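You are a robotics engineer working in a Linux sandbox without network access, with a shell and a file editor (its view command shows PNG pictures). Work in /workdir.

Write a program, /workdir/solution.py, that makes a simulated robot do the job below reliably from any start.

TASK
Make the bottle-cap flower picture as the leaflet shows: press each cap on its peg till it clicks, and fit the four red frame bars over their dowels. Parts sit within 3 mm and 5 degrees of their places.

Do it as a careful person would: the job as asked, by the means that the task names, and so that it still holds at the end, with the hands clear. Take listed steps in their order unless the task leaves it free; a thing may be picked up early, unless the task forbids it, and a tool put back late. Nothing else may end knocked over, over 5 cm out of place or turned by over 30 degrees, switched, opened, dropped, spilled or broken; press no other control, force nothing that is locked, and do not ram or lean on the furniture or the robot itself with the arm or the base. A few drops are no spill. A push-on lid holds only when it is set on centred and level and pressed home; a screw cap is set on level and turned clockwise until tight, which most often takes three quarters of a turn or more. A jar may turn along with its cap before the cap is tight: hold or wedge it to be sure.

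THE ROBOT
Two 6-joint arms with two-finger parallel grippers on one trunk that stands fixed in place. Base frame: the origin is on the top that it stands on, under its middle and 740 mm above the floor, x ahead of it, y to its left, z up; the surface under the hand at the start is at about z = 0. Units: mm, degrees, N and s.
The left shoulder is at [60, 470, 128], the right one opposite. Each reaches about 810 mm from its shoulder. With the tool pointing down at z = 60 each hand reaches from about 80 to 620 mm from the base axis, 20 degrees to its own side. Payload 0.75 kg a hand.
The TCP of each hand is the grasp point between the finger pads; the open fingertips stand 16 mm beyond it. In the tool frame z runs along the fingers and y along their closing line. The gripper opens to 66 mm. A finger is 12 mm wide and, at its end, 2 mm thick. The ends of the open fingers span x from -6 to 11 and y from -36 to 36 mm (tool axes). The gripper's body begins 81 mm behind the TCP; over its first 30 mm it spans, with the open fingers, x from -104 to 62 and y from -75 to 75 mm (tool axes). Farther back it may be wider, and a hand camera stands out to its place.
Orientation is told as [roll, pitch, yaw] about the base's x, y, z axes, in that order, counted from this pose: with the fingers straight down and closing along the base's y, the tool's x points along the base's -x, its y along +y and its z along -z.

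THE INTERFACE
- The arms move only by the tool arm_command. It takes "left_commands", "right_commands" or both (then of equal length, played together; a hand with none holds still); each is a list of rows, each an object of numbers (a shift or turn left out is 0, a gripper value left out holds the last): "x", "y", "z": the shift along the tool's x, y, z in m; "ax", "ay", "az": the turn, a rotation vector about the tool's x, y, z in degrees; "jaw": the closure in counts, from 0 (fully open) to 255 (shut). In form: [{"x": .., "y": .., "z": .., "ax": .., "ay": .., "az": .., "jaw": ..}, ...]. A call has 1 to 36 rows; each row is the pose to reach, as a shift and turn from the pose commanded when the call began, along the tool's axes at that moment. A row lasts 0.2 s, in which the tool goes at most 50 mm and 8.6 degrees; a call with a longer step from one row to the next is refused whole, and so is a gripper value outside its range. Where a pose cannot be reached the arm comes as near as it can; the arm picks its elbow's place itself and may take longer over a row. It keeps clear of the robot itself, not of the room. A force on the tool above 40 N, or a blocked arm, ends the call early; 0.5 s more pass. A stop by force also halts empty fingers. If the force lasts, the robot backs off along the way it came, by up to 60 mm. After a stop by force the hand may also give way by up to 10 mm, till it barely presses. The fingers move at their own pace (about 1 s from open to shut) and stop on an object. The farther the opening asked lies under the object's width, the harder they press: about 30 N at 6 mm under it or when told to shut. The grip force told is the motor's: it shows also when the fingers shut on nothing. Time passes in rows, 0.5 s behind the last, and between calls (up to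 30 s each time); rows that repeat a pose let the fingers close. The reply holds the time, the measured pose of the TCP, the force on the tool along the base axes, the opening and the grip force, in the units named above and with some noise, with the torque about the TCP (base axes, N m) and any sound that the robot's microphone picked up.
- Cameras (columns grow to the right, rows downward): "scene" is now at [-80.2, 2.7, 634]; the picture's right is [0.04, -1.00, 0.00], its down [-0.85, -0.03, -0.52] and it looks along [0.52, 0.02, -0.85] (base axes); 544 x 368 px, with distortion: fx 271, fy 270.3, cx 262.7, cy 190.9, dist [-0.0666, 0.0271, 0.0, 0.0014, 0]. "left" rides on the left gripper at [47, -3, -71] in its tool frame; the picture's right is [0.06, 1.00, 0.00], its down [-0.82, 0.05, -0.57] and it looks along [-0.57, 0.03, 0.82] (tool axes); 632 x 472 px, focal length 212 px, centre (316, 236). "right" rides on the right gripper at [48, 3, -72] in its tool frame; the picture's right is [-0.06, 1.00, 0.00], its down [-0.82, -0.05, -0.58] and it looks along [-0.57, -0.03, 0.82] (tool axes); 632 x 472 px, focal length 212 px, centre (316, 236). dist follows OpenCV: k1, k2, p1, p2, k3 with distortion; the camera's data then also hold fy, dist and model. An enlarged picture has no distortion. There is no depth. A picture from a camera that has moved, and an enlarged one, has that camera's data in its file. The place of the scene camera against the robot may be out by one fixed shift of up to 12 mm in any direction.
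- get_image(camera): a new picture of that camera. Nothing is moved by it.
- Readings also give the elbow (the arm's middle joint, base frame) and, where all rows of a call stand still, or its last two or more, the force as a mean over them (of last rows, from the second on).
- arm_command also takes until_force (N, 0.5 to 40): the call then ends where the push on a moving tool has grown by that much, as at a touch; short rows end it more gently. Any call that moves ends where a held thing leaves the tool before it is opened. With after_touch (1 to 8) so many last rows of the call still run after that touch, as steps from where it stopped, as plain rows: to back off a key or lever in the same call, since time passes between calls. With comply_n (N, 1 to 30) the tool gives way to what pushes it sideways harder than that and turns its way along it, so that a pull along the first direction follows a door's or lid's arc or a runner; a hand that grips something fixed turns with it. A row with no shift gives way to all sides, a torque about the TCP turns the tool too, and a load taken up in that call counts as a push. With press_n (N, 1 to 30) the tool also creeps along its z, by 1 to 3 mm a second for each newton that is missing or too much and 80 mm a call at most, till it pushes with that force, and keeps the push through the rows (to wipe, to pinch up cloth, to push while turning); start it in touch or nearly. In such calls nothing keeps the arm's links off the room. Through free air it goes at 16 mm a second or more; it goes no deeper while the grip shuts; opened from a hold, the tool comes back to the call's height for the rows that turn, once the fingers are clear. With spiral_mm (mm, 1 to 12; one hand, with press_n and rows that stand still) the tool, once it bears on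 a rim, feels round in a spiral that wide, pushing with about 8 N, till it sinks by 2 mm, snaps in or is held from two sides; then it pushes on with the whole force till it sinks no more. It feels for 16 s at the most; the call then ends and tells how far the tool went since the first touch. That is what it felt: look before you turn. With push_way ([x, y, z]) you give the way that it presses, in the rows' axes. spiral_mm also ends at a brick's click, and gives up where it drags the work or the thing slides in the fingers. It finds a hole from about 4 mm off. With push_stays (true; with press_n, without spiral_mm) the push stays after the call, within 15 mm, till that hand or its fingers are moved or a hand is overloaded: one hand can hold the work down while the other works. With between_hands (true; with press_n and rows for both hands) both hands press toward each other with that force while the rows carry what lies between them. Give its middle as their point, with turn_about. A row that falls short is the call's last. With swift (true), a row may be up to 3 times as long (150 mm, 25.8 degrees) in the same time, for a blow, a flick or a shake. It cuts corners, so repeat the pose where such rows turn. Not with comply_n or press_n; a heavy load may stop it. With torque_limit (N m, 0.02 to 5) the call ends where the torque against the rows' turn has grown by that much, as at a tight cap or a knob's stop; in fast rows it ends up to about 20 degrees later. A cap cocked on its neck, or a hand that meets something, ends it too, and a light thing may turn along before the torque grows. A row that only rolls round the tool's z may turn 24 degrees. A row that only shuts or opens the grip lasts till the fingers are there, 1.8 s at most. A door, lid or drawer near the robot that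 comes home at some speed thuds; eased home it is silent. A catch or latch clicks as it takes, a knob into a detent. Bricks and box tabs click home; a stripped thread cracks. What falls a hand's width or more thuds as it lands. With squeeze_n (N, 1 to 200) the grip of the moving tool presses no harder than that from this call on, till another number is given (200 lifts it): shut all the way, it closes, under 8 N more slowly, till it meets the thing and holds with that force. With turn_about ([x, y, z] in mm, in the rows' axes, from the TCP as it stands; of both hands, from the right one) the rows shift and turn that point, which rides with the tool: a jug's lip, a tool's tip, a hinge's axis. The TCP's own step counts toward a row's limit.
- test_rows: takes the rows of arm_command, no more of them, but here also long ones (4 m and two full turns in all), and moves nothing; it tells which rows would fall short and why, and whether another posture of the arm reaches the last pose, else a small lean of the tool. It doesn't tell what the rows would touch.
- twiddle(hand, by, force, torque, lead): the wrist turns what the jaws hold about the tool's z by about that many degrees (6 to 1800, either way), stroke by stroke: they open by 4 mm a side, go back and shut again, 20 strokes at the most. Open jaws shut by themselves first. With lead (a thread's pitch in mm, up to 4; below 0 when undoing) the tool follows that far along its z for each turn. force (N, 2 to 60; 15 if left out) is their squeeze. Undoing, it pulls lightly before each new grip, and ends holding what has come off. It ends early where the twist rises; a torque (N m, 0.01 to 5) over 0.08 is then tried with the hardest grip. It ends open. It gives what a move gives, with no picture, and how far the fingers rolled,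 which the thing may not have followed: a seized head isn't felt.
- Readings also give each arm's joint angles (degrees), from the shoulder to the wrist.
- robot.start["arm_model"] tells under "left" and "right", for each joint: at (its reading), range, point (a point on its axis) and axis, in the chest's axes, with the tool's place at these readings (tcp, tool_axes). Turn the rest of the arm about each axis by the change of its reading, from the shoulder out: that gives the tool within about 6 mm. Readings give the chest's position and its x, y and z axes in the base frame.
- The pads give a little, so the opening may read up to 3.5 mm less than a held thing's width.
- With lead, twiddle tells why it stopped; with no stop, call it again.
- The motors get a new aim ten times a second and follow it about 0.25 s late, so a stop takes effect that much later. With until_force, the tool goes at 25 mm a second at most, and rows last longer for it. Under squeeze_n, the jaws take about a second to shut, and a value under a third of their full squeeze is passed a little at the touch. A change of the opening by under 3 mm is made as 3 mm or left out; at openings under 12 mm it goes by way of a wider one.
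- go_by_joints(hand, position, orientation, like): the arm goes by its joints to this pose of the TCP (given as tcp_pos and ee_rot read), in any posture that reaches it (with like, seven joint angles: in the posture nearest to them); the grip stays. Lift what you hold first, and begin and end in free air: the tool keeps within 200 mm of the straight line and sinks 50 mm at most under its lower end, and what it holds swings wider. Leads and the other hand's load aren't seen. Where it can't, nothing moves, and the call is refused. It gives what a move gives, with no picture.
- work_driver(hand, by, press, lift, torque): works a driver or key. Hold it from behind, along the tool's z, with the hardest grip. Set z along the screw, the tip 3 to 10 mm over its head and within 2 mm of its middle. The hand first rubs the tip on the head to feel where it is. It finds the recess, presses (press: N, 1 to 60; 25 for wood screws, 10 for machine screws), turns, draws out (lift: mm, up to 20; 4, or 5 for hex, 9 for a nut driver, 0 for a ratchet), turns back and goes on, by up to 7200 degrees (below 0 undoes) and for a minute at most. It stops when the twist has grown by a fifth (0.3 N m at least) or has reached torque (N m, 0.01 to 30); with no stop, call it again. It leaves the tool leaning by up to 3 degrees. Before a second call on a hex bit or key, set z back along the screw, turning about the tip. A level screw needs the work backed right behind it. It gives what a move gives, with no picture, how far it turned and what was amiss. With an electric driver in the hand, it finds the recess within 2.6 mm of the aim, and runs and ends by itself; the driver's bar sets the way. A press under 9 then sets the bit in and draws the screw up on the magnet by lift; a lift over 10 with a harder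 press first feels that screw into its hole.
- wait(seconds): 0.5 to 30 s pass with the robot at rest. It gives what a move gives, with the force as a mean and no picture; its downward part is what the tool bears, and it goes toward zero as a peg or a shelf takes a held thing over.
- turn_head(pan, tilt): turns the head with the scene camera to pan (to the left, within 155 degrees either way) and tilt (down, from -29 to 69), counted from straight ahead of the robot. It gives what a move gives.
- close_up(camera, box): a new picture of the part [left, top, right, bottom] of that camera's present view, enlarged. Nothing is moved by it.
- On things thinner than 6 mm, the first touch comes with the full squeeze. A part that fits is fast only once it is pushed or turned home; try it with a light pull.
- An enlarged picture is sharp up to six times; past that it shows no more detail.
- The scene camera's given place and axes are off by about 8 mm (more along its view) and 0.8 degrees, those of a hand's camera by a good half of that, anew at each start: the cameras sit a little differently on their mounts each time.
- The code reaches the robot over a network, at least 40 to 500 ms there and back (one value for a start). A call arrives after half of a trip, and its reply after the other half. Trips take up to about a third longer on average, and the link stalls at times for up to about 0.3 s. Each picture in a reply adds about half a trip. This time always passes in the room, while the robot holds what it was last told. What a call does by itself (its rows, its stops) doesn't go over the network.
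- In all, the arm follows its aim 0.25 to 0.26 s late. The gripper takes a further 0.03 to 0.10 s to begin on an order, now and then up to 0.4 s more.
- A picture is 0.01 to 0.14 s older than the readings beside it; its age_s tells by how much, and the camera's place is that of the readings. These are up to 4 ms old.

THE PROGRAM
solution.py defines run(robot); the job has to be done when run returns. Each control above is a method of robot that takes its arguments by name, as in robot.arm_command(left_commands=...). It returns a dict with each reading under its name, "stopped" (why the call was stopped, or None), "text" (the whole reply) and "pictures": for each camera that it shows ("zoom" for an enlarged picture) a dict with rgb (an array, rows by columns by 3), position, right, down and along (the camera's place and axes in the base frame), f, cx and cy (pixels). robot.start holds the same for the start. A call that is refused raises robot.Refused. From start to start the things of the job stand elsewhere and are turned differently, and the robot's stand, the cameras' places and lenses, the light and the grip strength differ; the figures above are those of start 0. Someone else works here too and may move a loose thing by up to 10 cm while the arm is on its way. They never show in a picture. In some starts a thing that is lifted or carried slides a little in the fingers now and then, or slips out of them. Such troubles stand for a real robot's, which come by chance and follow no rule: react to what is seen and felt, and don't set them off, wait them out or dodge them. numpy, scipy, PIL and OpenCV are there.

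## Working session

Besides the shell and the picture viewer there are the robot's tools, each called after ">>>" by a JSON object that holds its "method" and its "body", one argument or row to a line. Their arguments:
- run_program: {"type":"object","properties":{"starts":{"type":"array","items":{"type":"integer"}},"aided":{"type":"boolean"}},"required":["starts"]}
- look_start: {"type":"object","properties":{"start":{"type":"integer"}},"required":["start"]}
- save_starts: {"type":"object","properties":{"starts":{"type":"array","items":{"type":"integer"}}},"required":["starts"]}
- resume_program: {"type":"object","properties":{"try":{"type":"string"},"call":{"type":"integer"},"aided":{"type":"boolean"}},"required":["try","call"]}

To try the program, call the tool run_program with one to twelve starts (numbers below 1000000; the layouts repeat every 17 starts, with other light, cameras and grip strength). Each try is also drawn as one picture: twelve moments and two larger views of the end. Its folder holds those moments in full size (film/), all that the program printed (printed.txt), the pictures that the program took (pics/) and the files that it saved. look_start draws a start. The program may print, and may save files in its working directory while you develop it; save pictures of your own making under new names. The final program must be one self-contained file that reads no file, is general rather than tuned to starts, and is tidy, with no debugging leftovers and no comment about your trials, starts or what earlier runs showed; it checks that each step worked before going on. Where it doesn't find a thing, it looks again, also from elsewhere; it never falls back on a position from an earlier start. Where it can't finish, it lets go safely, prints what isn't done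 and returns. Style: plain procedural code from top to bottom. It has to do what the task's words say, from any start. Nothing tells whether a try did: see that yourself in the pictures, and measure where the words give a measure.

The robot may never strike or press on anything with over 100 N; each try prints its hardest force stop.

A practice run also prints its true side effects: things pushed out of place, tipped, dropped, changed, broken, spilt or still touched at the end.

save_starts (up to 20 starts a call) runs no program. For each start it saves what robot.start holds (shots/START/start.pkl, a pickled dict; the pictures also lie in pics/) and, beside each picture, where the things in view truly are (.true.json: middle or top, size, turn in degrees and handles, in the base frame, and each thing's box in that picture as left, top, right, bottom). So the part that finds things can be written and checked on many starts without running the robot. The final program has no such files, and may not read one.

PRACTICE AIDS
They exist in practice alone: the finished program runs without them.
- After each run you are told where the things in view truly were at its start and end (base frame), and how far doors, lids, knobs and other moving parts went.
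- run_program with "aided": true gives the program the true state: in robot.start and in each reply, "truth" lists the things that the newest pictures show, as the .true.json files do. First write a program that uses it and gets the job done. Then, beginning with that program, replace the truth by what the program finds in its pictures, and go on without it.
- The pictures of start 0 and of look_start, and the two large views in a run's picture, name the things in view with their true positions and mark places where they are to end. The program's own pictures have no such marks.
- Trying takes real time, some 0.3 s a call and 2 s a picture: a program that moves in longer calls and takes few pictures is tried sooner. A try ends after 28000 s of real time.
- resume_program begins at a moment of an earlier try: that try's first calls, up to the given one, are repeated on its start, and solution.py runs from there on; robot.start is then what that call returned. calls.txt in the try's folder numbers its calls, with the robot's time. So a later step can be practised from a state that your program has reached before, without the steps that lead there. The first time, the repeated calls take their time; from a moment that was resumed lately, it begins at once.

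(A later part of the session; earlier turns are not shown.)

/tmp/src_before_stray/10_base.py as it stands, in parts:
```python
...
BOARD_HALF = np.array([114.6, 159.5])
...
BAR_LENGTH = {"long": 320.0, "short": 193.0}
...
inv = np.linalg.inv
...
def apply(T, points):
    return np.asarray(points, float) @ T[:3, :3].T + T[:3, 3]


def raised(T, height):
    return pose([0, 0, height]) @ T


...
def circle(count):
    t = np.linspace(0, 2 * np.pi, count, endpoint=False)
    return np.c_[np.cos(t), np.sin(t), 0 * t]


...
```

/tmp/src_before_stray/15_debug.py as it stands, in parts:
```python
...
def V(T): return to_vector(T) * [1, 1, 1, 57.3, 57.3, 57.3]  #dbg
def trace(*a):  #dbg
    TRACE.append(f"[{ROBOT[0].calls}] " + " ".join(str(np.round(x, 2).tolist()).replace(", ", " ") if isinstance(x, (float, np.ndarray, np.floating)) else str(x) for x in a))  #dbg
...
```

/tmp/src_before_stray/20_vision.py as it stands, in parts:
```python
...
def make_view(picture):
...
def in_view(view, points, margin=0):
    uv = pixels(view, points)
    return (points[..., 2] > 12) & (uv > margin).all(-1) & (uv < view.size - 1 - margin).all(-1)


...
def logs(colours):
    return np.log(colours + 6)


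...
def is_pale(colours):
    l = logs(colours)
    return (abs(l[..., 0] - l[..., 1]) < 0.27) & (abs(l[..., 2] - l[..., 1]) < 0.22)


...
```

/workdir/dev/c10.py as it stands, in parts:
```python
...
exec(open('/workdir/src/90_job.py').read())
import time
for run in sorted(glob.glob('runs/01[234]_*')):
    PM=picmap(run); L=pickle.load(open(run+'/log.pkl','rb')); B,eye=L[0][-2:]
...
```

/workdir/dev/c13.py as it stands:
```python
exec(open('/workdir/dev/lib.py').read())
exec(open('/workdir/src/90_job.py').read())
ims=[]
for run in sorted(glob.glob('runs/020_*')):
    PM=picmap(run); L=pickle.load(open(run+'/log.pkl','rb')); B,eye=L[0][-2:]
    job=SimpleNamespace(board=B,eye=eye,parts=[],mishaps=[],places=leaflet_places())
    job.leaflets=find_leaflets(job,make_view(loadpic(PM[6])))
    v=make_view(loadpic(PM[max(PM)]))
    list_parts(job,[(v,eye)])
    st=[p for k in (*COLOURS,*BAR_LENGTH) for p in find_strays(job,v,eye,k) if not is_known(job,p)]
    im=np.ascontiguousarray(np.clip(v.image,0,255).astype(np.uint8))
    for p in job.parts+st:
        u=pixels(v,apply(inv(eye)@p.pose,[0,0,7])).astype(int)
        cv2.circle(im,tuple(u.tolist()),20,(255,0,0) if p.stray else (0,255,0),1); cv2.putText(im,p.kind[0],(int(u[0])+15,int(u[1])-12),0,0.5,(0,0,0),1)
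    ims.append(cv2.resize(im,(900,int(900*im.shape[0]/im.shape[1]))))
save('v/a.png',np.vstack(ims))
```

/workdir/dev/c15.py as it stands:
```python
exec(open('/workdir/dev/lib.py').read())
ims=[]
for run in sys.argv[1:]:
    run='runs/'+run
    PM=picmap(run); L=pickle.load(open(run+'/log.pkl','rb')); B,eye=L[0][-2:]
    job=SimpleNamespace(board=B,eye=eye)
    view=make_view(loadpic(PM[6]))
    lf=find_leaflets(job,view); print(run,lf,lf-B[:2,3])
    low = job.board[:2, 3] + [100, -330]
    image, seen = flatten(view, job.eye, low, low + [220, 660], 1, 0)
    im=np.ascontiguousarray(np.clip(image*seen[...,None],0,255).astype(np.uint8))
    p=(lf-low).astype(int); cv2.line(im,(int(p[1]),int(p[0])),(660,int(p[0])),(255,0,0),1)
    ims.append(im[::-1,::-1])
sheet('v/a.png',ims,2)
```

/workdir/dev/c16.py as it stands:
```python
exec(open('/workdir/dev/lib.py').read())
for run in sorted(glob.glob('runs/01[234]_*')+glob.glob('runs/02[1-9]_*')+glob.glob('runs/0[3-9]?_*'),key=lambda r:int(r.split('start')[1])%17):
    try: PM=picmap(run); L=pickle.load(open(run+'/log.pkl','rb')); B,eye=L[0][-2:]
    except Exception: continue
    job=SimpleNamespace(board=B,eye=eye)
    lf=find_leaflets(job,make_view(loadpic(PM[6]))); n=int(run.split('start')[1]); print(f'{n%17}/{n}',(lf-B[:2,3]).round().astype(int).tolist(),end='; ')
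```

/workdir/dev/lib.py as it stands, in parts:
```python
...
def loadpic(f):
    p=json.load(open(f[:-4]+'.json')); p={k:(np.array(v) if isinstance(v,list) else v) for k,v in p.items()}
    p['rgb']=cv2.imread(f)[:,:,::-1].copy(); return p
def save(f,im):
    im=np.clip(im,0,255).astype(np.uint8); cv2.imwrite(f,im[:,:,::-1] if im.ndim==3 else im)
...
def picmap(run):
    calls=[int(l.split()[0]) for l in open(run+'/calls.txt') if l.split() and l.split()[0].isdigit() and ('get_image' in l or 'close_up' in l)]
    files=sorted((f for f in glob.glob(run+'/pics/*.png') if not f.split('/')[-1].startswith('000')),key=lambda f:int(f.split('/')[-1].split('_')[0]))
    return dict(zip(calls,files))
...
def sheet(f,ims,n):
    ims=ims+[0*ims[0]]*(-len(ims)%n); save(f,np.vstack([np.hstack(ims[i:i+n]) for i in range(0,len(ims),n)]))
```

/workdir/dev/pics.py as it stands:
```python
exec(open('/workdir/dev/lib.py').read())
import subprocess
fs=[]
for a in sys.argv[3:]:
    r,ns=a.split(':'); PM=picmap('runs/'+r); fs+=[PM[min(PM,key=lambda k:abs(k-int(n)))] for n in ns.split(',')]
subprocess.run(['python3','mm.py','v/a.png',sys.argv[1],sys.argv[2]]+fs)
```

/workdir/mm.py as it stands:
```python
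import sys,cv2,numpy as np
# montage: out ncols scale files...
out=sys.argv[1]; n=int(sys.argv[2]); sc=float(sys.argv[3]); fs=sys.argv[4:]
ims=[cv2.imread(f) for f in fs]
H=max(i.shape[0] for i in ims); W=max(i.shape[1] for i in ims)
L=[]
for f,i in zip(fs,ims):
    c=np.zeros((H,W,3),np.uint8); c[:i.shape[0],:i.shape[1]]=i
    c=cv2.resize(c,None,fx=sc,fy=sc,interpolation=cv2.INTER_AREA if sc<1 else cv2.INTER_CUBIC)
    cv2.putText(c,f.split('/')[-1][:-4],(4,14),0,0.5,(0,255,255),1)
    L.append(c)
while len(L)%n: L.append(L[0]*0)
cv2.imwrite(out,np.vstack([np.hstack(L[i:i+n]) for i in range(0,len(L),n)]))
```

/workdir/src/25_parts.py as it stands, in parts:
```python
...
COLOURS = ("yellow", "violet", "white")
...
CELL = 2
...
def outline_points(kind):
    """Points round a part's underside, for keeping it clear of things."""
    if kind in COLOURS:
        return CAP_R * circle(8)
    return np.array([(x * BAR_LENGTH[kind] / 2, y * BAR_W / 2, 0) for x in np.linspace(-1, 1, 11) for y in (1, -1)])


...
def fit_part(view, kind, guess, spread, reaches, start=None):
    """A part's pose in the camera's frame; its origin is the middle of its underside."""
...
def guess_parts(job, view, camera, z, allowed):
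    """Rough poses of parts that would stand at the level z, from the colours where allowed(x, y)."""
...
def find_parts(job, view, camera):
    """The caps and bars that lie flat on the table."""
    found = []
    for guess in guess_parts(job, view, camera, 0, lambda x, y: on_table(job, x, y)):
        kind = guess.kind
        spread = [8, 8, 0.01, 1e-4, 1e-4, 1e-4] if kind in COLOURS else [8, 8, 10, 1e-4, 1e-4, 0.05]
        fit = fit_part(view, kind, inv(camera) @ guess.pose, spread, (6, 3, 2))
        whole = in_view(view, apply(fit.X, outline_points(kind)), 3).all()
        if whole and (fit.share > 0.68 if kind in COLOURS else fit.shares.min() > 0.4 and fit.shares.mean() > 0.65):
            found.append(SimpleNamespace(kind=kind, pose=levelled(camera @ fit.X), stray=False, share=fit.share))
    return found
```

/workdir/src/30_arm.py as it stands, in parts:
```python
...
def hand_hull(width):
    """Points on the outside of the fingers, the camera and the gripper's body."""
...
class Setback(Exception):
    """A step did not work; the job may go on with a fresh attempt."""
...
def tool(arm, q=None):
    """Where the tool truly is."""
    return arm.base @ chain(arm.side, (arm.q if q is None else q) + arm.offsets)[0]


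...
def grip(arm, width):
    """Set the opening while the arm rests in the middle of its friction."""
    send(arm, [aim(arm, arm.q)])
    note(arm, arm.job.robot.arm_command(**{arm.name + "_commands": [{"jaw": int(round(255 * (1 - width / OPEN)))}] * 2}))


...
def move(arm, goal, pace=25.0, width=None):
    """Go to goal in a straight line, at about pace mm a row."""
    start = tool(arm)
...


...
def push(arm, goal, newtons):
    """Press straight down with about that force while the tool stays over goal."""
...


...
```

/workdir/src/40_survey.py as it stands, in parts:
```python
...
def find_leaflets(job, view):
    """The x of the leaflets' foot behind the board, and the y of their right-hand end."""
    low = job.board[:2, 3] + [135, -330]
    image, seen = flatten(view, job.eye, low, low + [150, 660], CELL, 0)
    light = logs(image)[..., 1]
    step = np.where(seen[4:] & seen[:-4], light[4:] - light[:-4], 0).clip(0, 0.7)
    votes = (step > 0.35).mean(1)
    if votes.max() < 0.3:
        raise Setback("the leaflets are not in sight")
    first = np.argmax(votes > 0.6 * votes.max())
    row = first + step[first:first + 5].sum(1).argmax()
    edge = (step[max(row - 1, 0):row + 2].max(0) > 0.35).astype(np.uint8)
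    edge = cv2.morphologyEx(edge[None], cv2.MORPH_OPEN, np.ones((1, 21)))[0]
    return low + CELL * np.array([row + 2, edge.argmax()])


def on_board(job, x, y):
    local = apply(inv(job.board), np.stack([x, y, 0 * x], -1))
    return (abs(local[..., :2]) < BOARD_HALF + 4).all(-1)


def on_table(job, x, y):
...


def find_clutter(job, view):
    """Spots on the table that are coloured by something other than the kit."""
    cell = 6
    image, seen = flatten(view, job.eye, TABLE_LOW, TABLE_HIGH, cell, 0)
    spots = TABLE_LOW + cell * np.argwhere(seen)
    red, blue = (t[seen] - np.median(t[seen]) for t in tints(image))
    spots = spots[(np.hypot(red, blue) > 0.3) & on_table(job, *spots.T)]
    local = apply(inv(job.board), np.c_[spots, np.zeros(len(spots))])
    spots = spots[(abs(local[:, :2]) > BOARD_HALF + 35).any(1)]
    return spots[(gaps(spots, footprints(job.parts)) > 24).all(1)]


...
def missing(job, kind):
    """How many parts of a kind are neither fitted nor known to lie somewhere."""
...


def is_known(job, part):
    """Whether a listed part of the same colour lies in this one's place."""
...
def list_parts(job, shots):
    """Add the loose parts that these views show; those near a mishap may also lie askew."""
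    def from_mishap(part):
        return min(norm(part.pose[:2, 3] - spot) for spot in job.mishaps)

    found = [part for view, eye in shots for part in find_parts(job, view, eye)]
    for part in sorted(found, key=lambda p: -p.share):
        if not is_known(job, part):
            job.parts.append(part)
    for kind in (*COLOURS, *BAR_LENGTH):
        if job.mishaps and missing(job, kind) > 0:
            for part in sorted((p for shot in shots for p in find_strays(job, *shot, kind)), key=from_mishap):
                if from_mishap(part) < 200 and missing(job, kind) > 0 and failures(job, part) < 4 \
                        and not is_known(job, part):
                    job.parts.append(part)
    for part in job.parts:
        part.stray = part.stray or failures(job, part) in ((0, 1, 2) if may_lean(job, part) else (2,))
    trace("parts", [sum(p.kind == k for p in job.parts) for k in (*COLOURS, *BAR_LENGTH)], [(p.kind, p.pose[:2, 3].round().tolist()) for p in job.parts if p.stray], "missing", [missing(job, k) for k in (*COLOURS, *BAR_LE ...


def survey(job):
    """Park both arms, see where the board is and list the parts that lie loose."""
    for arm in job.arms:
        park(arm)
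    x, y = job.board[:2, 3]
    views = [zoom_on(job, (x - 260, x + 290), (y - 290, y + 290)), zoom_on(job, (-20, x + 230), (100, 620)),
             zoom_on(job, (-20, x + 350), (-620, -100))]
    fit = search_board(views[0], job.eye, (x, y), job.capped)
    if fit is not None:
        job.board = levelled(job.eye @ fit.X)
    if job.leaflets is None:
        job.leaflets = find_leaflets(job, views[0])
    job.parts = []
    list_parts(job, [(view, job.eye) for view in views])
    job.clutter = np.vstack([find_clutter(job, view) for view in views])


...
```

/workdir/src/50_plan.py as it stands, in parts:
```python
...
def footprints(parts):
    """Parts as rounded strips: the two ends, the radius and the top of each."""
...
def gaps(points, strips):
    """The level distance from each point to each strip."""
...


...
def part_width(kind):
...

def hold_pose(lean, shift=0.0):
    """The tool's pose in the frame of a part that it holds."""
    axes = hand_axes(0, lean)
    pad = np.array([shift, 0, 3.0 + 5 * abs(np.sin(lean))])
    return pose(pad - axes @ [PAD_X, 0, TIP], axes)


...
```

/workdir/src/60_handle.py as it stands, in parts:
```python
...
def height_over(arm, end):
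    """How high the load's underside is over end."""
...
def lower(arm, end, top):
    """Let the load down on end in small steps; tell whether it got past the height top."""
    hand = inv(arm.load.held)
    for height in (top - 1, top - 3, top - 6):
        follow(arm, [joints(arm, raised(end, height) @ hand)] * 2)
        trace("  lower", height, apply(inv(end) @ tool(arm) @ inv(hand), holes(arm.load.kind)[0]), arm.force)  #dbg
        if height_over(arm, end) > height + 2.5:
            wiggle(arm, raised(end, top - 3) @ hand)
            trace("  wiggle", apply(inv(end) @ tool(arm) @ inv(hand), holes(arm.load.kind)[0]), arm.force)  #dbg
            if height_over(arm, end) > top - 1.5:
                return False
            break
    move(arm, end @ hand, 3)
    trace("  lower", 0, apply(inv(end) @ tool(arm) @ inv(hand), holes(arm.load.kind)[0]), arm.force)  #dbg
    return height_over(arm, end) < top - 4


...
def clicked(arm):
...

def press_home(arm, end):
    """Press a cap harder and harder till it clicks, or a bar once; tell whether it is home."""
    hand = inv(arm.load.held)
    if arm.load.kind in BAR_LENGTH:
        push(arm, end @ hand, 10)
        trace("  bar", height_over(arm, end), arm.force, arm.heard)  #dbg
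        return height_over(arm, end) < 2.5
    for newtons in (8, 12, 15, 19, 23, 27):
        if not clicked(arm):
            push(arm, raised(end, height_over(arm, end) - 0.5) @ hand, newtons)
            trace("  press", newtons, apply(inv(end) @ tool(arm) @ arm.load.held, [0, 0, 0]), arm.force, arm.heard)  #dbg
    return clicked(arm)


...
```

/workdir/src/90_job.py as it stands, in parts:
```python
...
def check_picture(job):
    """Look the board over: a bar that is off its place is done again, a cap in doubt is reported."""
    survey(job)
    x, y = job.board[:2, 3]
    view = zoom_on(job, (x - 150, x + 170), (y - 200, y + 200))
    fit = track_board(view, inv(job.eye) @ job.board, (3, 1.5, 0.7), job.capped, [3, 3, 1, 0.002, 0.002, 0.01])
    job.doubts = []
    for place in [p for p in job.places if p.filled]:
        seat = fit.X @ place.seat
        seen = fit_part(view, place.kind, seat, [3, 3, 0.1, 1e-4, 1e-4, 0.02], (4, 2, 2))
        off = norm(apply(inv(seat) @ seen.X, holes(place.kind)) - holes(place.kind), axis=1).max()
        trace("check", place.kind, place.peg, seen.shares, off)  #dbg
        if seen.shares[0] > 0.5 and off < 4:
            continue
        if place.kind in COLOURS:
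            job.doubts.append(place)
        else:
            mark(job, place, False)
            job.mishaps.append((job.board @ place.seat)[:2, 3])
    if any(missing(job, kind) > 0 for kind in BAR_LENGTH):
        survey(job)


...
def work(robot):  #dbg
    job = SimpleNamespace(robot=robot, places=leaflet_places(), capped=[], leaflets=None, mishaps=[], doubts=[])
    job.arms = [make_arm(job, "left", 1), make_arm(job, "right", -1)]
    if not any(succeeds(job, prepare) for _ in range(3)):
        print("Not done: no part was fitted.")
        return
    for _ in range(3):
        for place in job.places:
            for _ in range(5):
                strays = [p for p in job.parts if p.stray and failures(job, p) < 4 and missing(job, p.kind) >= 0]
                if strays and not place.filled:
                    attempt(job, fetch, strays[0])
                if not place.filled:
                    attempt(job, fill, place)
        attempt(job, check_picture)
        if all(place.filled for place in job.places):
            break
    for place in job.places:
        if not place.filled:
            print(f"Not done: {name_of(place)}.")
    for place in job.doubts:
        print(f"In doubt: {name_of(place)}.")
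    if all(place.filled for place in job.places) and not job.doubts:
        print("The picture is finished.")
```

```bash
cd /workdir && cat > dev/snaps2.py <<'E'
import re,sys,glob,numpy as np
rows=[]
for r in sorted(sum([glob.glob('/workdir/runs/'+a) for a in sys.argv[1:]],[])):
    T=open(r+'/trace.txt').read()
    for b in re.split(r'(?=\[\d+\] (?:PLAN|FETCH))',T):
        m=re.search(r'plan (\w+) \w+ \[[^\]]*\] \[([^\]]*)\]',b)
        P=re.findall(r'press (\d+) \[([^\]]*)\] \[([^\]]*)\] ?(.*)',b)
        if not P or not m: continue
        lean=180-float(m.group(2).split()[4]); lean=lean if abs(lean)<90 else lean-360
        ld=re.search(r'load \[([^\]]*)\] \[([^\]]*)\]',b); tb=re.search(r'table \w+ (\S+) (\S+)',b); tk=re.search(r'take .* miss \S+ \[([^\]]*)\]',b)
        z=[float(p[1].split()[2]) for p in P]
        rows.append((r.split('/')[-1],int(re.match(r'\[(\d+)',b).group(1)),lean,float(ld.group(1)),float(ld.group(2).split()[2]),float(tb.group(1))-float(tb.group(2)) if tb else 0,float(tk.group(1).split()[2]),len(P),int(P[-1][0]),z[0],z[-1],float(P[-1][2].split()[2]),b.count('settled'),'snap' in P[-1][3]))
A=np.array([r[2:] for r in rows],float); np.set_printoptions(suppress=True,precision=2,linewidth=200)
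print(len(A),'cols: lean share loadz table-at takez npress lastN z0 zend force tries snap'); print(np.percentile(A,[0,2,10,50,90,98,100],axis=0))
print(np.unique(A[:,6],return_counts=True),np.unique(A[:,10],return_counts=True))
for r in rows:
    if r[7]>4 or r[12]>2: print(r[:2],np.array(r[2:],float))
E
python3 dev/snaps2.py '021*' '022*'; python3 dev/pics.py 3 0.9 022_start17:393,403,424
```

```text
195 cols: lean share loadz table-at takez npress lastN z0 zend force tries snap
[[-23.99   0.32  -4.74  -3.71  -0.97   1.     8.    -2.03  -3.13   6.4    1.     0.  ]
 [-11.99   0.43  -1.88  -2.61  -0.92   1.     8.    -0.7   -1.07   8.15   1.     1.  ]
 [ -0.01   0.58  -0.74  -1.69  -0.74   1.     8.     0.23  -0.45  10.     1.     1.  ]
 [ -0.01   0.88  -0.07   0.13  -0.12   2.    12.     1.18   0.29  12.2    1.     1.  ]
 [ 29.99   1.     0.38   1.43   0.8    2.    12.     1.7    0.79  14.1    1.     1.  ]
 [ 29.99   1.     0.99   2.27   0.95   3.    15.     2.01   1.33  15.     1.     1.  ]
 [ 39.99   1.     1.48   6.05   1.6   36.    27.     2.62   1.87  23.3    6.     1.  ]]
(array([ 8., 12., 15., 27.]), array([ 29, 160,   5,   1])) (array([1., 2., 6.]), array([193,   1,   1]))
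('022_start17', 388) [ 9.99  0.97  1.    1.04  0.33 36.   27.    1.27  1.5  23.3   6.    0.  ]
```

View /workdir/v/a.png

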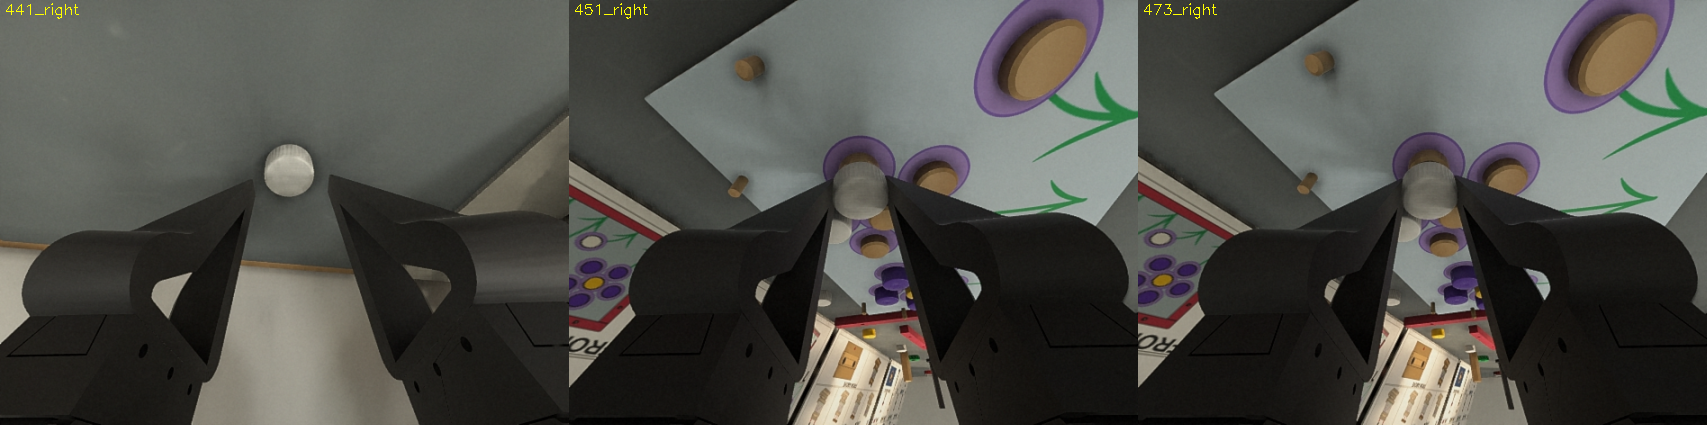

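```bash
cd /workdir && c() { cut -c1-170 | sed 's/-0\.0 /0 /g; s/ 0\.0 / 0 /g'; }; grep -B7 -A3 "SETBACK" runs/022_start18/trace.txt | c; echo; grep -B8 -A4 "SETBACK" runs/022_start28/trace.txt | c; echo; grep -E "check (short|long)" runs/022_start20/trace.txt | c | head -8; cat runs/022_start*/trace.txt | grep -E "check" | awk '{k=$3; gsub(/[\[\]]/,""); s=$5; o=$NF; if(!(k in m)||s<m[k])m[k]=s; if(o>M[k])M[k]=o} END{for(k in m)print k,m[k],M[k]}'; python3 dev/pics.py 2 1 022_start20:903 022_start18:232
```

```text
[223]  plan right False [595.14 -406.18 0 0.0 0 1.61] [-2.65 0 20.77 0 160.01 0.0] [340.4 70.73 15.0 0 0.0 23.42]
[225] locate violet [1.0] [-3.88 -1.09 -0.03 0 0 -0.0]
[230] locate violet [1.0] [-0.79 0.62 -0.04 0 0.0 -0.0]
[234] table True -3.1 -0.07 [-11.1 -1.1 4.4]
[234] locate violet [1.0] [-0.37 -0.07 0 0.0 0 0.0]
[236] take violet right miss 0.5 [-0.39 0.32 -0.39 0.36 -0.08 -0.14]
[238] width 0.0
[238] SETBACK the fingers did not close on the violet part
[248] parts [0, 3, 6, 2, 2] [] missing [0, 0, 0, 0, 0]
[248] PLAN violet 4 7.92 7.92
[248]  plan right False [662.8 -412.61 0 0.0 0 8.13] [-5.4 0 20.86 0 150.01 0.0] [339.94 69.58 15.0 0 0.0 119.31]

[615] parts [0, 0, 0, 0, 0] [] missing [0, 0, 0, 0, 1]
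[617] parts [0, 0, 0, 0, 0] [] missing [0, 0, 0, 0, 1]
[619] parts [0, 0, 0, 0, 0] [] missing [0, 0, 0, 0, 1]
[622] parts [0, 0, 0, 0, 1] [] missing [0, 0, 0, 0, 0]
[624] parts [0, 0, 0, 0, 1] [] missing [0, 0, 0, 0, 0]
[626] parts [0, 0, 0, 0, 1] [] missing [0, 0, 0, 0, 0]
[628] parts [0, 1, 0, 0, 1] [] missing [0, -1, 0, 0, 0]
[629] PLAN short None inf inf
[629] SETBACK no short part is within reach
[632] parts [0, 0, 0, 0, 1] [] missing [0, 0, 0, 0, 0]
[632] PLAN short None 2.6 2.6
[632]  plan right False [423.42 -557.26 0 0.0 0 29.94] [3.0 0 19.0 0 180.01 0.0] [276.21 -224.74 15.0 0 0.0 0.05]
[634] locate short [1.0 1.0 0.96] [2.46 5.34 3.23 0 0 -0.19]

[750] check long None [0.99 1.0 0.21] 0.39
[750] check long None [1.0 1.0 0.46] 0.41
[750] check short None [0.5 0.04 0.65] 1.48
[750] check short None [0.97 0 0.62] 1.52
[830] check long None [0.99 1.0 0.27] 0.44
[830] check long None [1.0 1.0 0.48] 0.44
[830] check short None [0.5 0.04 0.67] 1.41
[830] check short None [0.98 0 0.62] 1.44
white 0.88 0.4
yellow 0.88 0.31
violet 0.86 0.35
short 0.5 1.66
long 0.98 0.84
```

View /workdir/v/a.png

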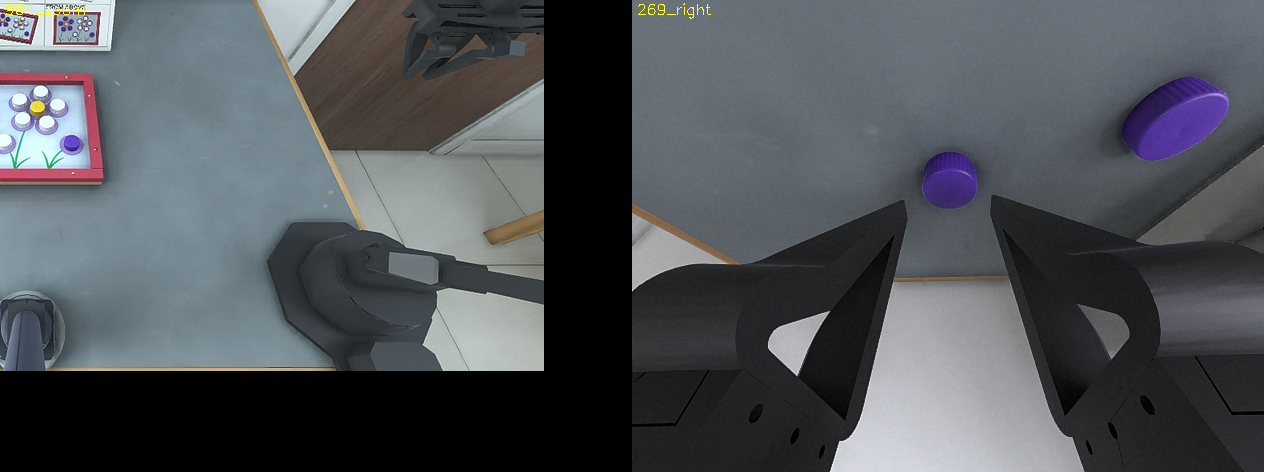

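```bash
cd /workdir && cat > dev/c12.py <<'E'
exec(open('/workdir/dev/lib.py').read())
run='runs/'+sys.argv[1]; n=int(sys.argv[2])
PM=picmap(run); L=pickle.load(open(run+'/log.pkl','rb')); B,eye=L[0][-2:]
job=SimpleNamespace(board=B,eye=eye)
job.leaflets=find_leaflets(job,make_view(loadpic(PM[6])))
view=make_view(loadpic(PM[n]))
im=np.ascontiguousarray(np.clip(view.image,0,255).astype(np.uint8))
for g in guess_parts(job,view,eye,0,lambda x,y:on_table(job,x,y)):
    if g.kind in BAR_LENGTH:
        fit = fit_part(view, g.kind, inv(eye) @ g.pose, [8, 8, 10, 1e-4, 1e-4, 0.05], (6, 3, 2))
        print(g.kind,V(g.pose),V(eye@fit.X),fit.shares,in_view(view, apply(fit.X, outline_points(g.kind)), 3).all())
        for e in fit.found:
            for u in e.uv: cv2.circle(im,(int(u[0]),int(u[1])),0,(0,255,0),-1)
save('v/b.png',im)
E
python3 dev/c12.py 022_start28 8; python3 dev/c15.py 014_start5 021_start22 014_start10 014_start15; python3 - <<'E'
import cv2,numpy as np
a,b=cv2.imread('/workdir/v/a.png'),cv2.imread('/workdir/v/b.png')
b=cv2.resize(b,(int(b.shape[1]*a.shape[0]/b.shape[0]),a.shape[0])); cv2.imwrite('/workdir/v/a.png',np.hstack([a,b]))
E
```

```text
long [ 323.947 -290.41     0.       0.       0.       0.656] [ 324.441 -291.688   -3.698   -0.       0.       0.825] [1.    1.    0.979] True
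short [362.364 124.292   0.      0.      0.     -4.846] [353.292 123.53    6.48   -0.      0.     -6.186] [0.767 1.    0.   ] False
short [ 422.867 -555.75     0.       0.       0.      27.922] [ 423.885 -557.749   -4.328   -0.       0.      29.997] [1.    1.    0.396] True
runs/014_start5 [ 552.554 -111.958] [ 207. -102.]
runs/021_start22 [ 550.499 -224.616] [ 209. -196.]
runs/014_start10 [ 570.424 -202.595] [ 213. -190.]
runs/014_start15 [ 547.919 -151.76 ] [ 211. -192.]Traceback (most recent call last):
  File "/workdir/dev/c15.py", line 14, in <module>
    sheet('v/a.png',ims,2)
    ~~~~~^^^^^^^^^^^^^^^^^
  File "<string>", line 22, in sheet
    return _nx.concatenate(arrs, 1, dtype=dtype, casting=casting)
           ~~~~~~~~~~~~~~~^^^^^^^^^^^^^^^^^^^^^^^^^^^^^^^^^^^^^^^
ValueError: all the input array dimensions except for the concatenation axis must match exactly, but along dimension 0, the array at index 0 has size 221 and the array at index 1 has size 220
```

View /workdir/v/a.png

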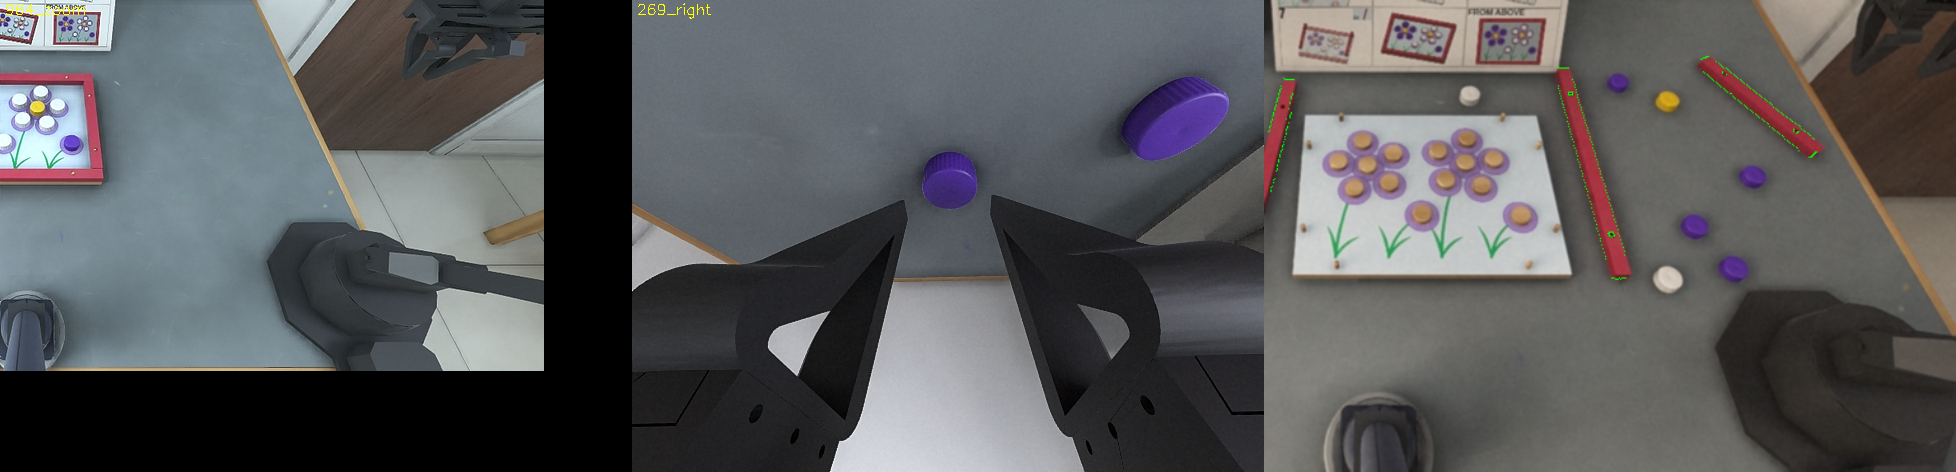

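```bash
cd /workdir && sed -i 's/ims.append(im\[::-1,::-1\])/ims.append(im[:220,:660][::-1,::-1])/' dev/c15.py && python3 dev/c15.py 014_start5 021_start22 014_start10 014_start15
```

```text
runs/014_start5 [ 552.554 -111.958] [ 207. -102.]
runs/021_start22 [ 550.499 -224.616] [ 209. -196.]
runs/014_start10 [ 570.424 -202.595] [ 213. -190.]
runs/014_start15 [ 547.919 -151.76 ] [ 211. -192.]
```

View /workdir/v/a.png

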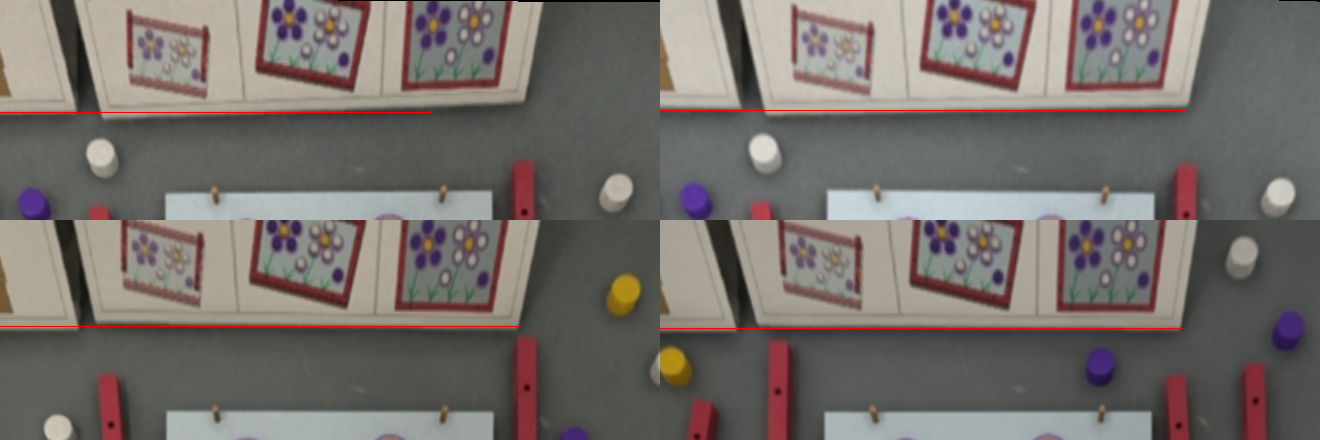

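```bash
cd /workdir && cat > dev/c17.py <<'E'
exec(open('/workdir/dev/lib.py').read())
ims=[]
for run in sys.argv[1:]:
    for f in sorted(glob.glob(f'runs/{run}/pics/00?_scene.png'))[:2]:
        ims.append(cv2.resize(loadpic(f)['rgb'][0:170,120:420],None,fx=2,fy=2,interpolation=cv2.INTER_CUBIC))
sheet('v/a.png',ims,2)
E
python3 dev/c17.py 014_start5 021_start22; head -5 runs/014_start5/calls.txt | cut -c1-250; ls shots | head -30 | tr '\n' ' '; python3 - <<'E'
import pickle,glob,numpy as np
for d in sorted(glob.glob('/workdir/shots/*'),key=lambda s:int(s.split('/')[-1])):
    s=pickle.load(open(d+'/start.pkl','rb')); print(d.split('/')[-1],s['left_tcp_pos'],s['left_ee_rot'],s['right_tcp_pos'],s['right_ee_rot'])
E
```

```text
1 2.0 s go_by_joints
2 3.7 s go_by_joints
3 4.9 s turn_head
4 5.0 s get_image
5 5.1 s close_up
0 1 10 11 12 13 14 15 16 2 3 4 5 6 7 8 9 0 [303.2, 183.7, 282.2] [0.9, 0.7, -0.1] [340.1, -90.5, 231.6] [-1.1, 0.8, 0.6]
1 [313.8, 163.6, 244.5] [0.9, 0.8, -0.3] [343.0, -72.0, 210.6] [-1.0, 0.9, 0.5]
2 [306.6, 176.7, 241.2] [0.9, 0.7, -0.2] [343.8, -70.2, 210.8] [-0.9, 0.9, 0.6]
3 [295.7, 196.1, 299.8] [0.9, 0.7, -0.2] [347.8, -45.8, 210.4] [-1.1, 0.9, 0.5]
4 [367.2, 198.6, 211.6] [0.9, 1.0, -0.3] [327.5, -130.2, 238.7] [-0.9, 0.8, 0.4]
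5 [344.9, 73.0, 210.4] [1.1, 0.8, -0.4] [368.9, -194.7, 212.1] [-0.8, 0.9, 0.3]
6 [328.1, 130.1, 211.7] [1.0, 0.8, -0.4] [362.4, -205.7, 212.7] [-0.7, 0.9, 0.4]
7 [402.2, 254.6, 212.4] [0.6, 1.0, -0.2] [332.0, -115.2, 211.6] [-1.0, 0.8, 0.5]
8 [323.7, 140.4, 212.1] [0.9, 0.7, -0.2] [334.0, -111.2, 211.2] [-1.0, 0.7, 0.5]
9 [323.4, 266.2, 289.4] [0.7, 0.8, -0.1] [286.2, -15.3, 210.6] [-1.2, 0.7, 0.5]
10 [296.0, 195.0, 293.5] [0.9, 0.7, -0.1] [277.3, -73.5, 211.4] [-1.0, 0.7, 0.5]
11 [371.8, 190.3, 211.6] [0.9, 1.0, -0.2] [321.0, -146.9, 260.1] [-0.8, 0.7, 0.4]
12 [325.2, 138.8, 234.5] [1.0, 0.8, -0.2] [338.8, -93.2, 210.8] [-1.1, 0.8, 0.5]
13 [403.3, 430.1, 274.5] [0.1, 1.2, -0.1] [351.1, -27.0, 210.3] [-1.0, 0.7, 0.4]
14 [369.3, 193.5, 211.6] [0.8, 1.0, -0.3] [329.0, -124.4, 211.4] [-1.0, 0.8, 0.4]
15 [300.7, 187.0, 245.2] [0.9, 0.8, -0.2] [348.5, -39.9, 209.7] [-1.2, 0.8, 0.6]
16 [374.3, 184.7, 211.9] [0.8, 0.9, -0.3] [333.0, -113.0, 211.5] [-1.0, 0.7, 0.5]
```

View /workdir/v/a.png

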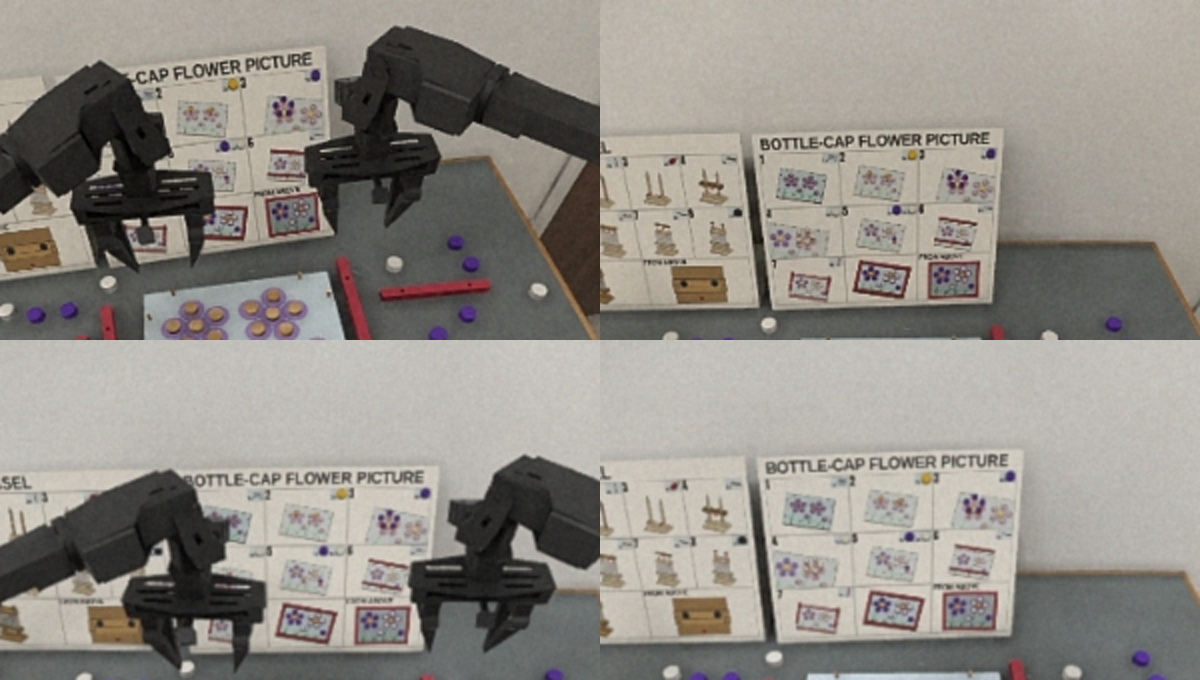

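```bash
cd /workdir && python3 - <<'E'
def sub(f, a, b):
    s = open(f).read()
    assert s.count(a) == 1, (f, s.count(a), a[:60])
    open(f, 'w').write(s.replace(a, b))
s=open('src/40_survey.py').read()
i,j=s.index('    light = logs(image)[..., 1]\n    step'),s.index('def on_board')
s=s[:i]+'''    light, plain = logs(image)[..., 1], seen & is_pale(image)
    step = np.where(plain[4:] & plain[:-4], light[4:] - light[:-4], 0)
    votes = (step > 0.35).mean(1)
    if votes.max() < 0.25:
        raise Setback("the leaflets are not in sight")
    first = max(np.argmax(votes > 0.6 * votes.max()) - 4, 0)
    band = step[first:first + 17]
    edge = cv2.morphologyEx((band.max(0) > 0.35).astype(np.uint8)[None], cv2.MORPH_OPEN, np.ones((1, 21)))[0] > 0
    return low + CELL * np.array([first + 2 + np.percentile(band.argmax(0)[edge], 15), edge.argmax()])


'''+s[j:]
open('src/40_survey.py','w').write(s)
f='src/40_survey.py'
sub(f,"        if not is_known(job, part):\n            job.parts.append(part)\n    for kind","        if missing(job, part.kind) > 0 and not is_known(job, part):\n            job.parts.append(part)\n    for kind")
sub(f,'''    spots = spots[(abs(local[:, :2]) > BOARD_HALF + 35).any(1)]
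    return spots[(gaps(spots, footprints(job.parts)) > 24).all(1)]
''','''    return spots[(abs(local[:, :2]) > BOARD_HALF + 35).any(1)]
''')
sub(f,'''    job.parts = []
    list_parts(job, [(view, job.eye) for view in views])
    job.clutter = np.vstack([find_clutter(job, view) for view in views])
''','''    job.parts, job.clutter = [], np.vstack([find_clutter(job, view) for view in views])
    list_parts(job, [(view, job.eye) for view in views])
''')
sub(f,'''    trace("parts",''','''    job.clutter = job.clutter[(gaps(job.clutter, footprints(job.parts)) > 24).all(1)]
    trace("parts",''')
sub(f,'"""Spots on the table that are coloured by something other than the kit."""','"""Spots on the table that something coloured takes up."""')
sub(f,"(100, 620)),","(100, 640)),")
sub(f,"(-620, -100))]","(-640, -100))]")
sub('src/25_parts.py',"fit.shares.min() > 0.4 and fit.shares.mean() > 0.65","(fit.shares > [0.55, 0.4, 0.1]).all()")
sub('src/90_job.py',"if seen.shares[0] > 0.5 and off < 4:","if seen.shares[0] > (0.55 if place.kind in COLOURS else 0.3) and off < 4:")
sub('src/50_plan.py',"3.0 + 5 * abs(np.sin(lean))","3.5 + 5 * abs(np.sin(lean))")
sub('src/60_handle.py','''def press_home(arm, end):''','''def grip_higher(arm):
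    """Shift the fingers up the load while it rests, so that their tips cannot bear on the board."""
    at = tool(arm) @ arm.load.held
    if apply(inv(arm.load.held), hand_hull(arm.width))[:, 2].min() < 5:
        load, arm.load = arm.load, None
        grip(arm, part_width(load.kind) + 6)
        move(arm, raised(at, 2.5) @ inv(load.held), 3)
        grip(arm, 0)
        load.held = inv(tool(arm)) @ at
        load.held[1, 3] = 0
        arm.load = load


def press_home(arm, end):''')
sub('src/60_handle.py','''    hand = inv(arm.load.held)
    if arm.load.kind in BAR_LENGTH:
        push(arm, end @ hand, 10)''','''    if arm.load.kind in BAR_LENGTH:
        push(arm, end @ inv(arm.load.held), 10)''')
sub('src/60_handle.py','''    for newtons in (8, 12, 15, 19, 23, 27):
        if not clicked(arm):
            push(arm, raised(end, height_over(arm, end) - 0.5) @ hand, newtons)
            trace("  press", newtons, apply(inv(end) @ tool(arm) @ arm.load.held, [0, 0, 0]), arm.force, arm.heard)  #dbg
    return clicked(arm)
''','''    for forces in ((8, 12, 15, 19), (12, 17, 22, 27)):
        for newtons in forces:
            if clicked(arm):
                return True
            push(arm, raised(end, height_over(arm, end) - 0.5) @ inv(arm.load.held), newtons)
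            trace("  press", newtons, apply(inv(end) @ tool(arm) @ arm.load.held, [0, 0, 0]), arm.force, arm.heard)  #dbg
        if not clicked(arm):
            grip_higher(arm)
    return clicked(arm)
''')
E
python3 dev/c16.py; echo; sed -i "s/runs\/01\[234\]_\*')):/runs\/01[234]_*')+glob.glob('runs\/02[12]_*')):/; s/mishaps=\[\],/mishaps=[],clutter=np.zeros((0,2)),/" dev/c10.py; sed -i 's/^import time/import time\nclass R0: calls=0\nROBOT.append(R0)/' dev/c10.py dev/c13.py;  python3 dev/c10.py | cut -c1-140; cat > dev/bars.py <<'E'
import re,sys,glob,numpy as np,collections
C=collections.defaultdict(list)
for r in sorted(sum([glob.glob('/workdir/runs/'+a) for a in sys.argv[1:]],[])):
    T=open(r+'/trace.txt').read()
    for b in re.split(r'(?=\[\d+\] (?:PLAN|FETCH))',T):
        m=re.match(r'\[(\d+)\] PLAN (\w+)',b)
        if m and 'settled' in b: C[m.group(2) if m.group(2) in('long','short') else 'cap'].append((b.count('settled'),b.count('wiggle')))
for k,v in C.items(): print(k,sorted(collections.Counter(v).items()))
E
python3 dev/bars.py '022*'
```

```text
0/0 [209, -216]; 0/17 [207, -216]; 1/1 [209, -210]; 1/18 [209, -210]; 2/2 [207, -218]; 2/19 [207, -218]; 3/3 [209, -216]; 3/20 [209, -214]; 4/4 [207, -220]; 4/21 [207, -216]; 5/5 [203, -198]; 5/22 [207, -202]; 6/6 [209, -218]; 6/23 [209, -218]; 7/7 [205, -214]; 7/24 [207, -218]; 8/8 [209, -216]; 8/25 [209, -216]; 9/9 [187, -258]; 9/26 [187, -258]; 10/10 [211, -194]; 11/11 [205, -204]; 11/28 [207, -208]; 12/12 [199, -224]; 12/29 [197, -224]; 13/13 [209, -214]; 14/14 [209, -216]; 14/31 [205, -210]; 15/15 [209, -194]; 16/16 [207, -214]; 16/33 [207, -214]; 
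012_start0 [2, 6, 6, 2, 2] 0.9 25.3 4.3 []
012_start9 [2, 6, 6, 2, 2] 0.88 24.1 4.2 [('white', [-22.0, 118.0])]
013_start1 [2, 6, 6, 2, 2] 0.9 24.5 4.4 []
013_start2 [2, 6, 6, 2, 2] 0.81 26.4 4.6 []
013_start3 [2, 6, 6, 2, 2] 0.76 28.1 4.2 []
013_start7 [2, 6, 6, 2, 2] 0.94 23.0 4.1 []
014_start10 [2, 6, 6, 2, 2] 0.77 23.8 4.3 []
014_start11 [2, 6, 6, 2, 2] 0.78 18.9 4.1 [('violet', [243.0, 506.0])]
014_start12 [2, 6, 6, 2, 2] 0.94 21.9 4.1 []
014_start13 [2, 6, 6, 2, 2] 0.91 16.6 3.8 [('white', [155.0, 507.0])]
014_start14 [2, 6, 6, 2, 2] 0.96 18.8 4.6 []
014_start15 [2, 6, 6, 2, 2] 0.87 28.3 4.7 []
014_start16 [2, 6, 6, 2, 2] 0.89 29.7 4.6 []
014_start4 [2, 6, 6, 2, 2] 0.86 26.6 4.7 []
014_start5 [2, 6, 6, 2, 2] 0.78 25.2 4.1 []
014_start6 [2, 6, 6, 2, 2] 0.84 31.2 4.1 []
014_start8 [2, 6, 6, 2, 2] 0.96 21.5 3.9 []
021_start22 [2, 6, 6, 1, 2] 0.88 26.0 4.2 [('long', [282.0, 175.0]), ('long', [282.0, 175.0])]
021_start23 [2, 6, 6, 2, 2] 0.73 31.3 4.1 []
022_start17 [2, 6, 6, 2, 2] 0.88 25.2 4.4 []
022_start18 [2, 6, 6, 2, 2] 0.88 24.3 4.0 []
022_start19 [2, 6, 6, 2, 2] 0.81 25.9 4.2 []
022_start20 [2, 6, 6, 2, 2] 0.86 29.0 4.3 [('white', [252.0, 10.0]), ('white', [253.0, 45.0])]
022_start21 [2, 6, 6, 2, 2] 1.0 26.6 4.3 []
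022_start24 [2, 6, 6, 2, 2] 0.98 23.5 4.3 []
022_start25 [2, 6, 6, 2, 2] 0.94 21.2 4.8 [('white', [-23.0, 343.0]), ('white', [-22.0, 142.0])]
022_start26 [2, 6, 6, 2, 2] 0.89 24.1 4.8 []
022_start28 [2, 6, 6, 2, 2] 0.85 20.3 4.5 [('violet', [230.0, 505.0])]
022_start29 [2, 6, 6, 2, 2] 0.97 21.9 4.6 [('yellow', [615.0, -318.0])]
022_start31 [2, 6, 6, 2, 2] 1.0 17.9 4.4 []
022_start33 [2, 6, 6, 2, 2] 0.89 29.5 4.0 []
cap [((1, 0), 148), ((1, 1), 17), ((2, 1), 1), ((6, 1), 1)]
long [((1, 0), 11), ((1, 1), 11), ((4, 3), 1), ((4, 4), 1)]
short [((1, 0), 19), ((1, 1), 6), ((2, 1), 1)]
```

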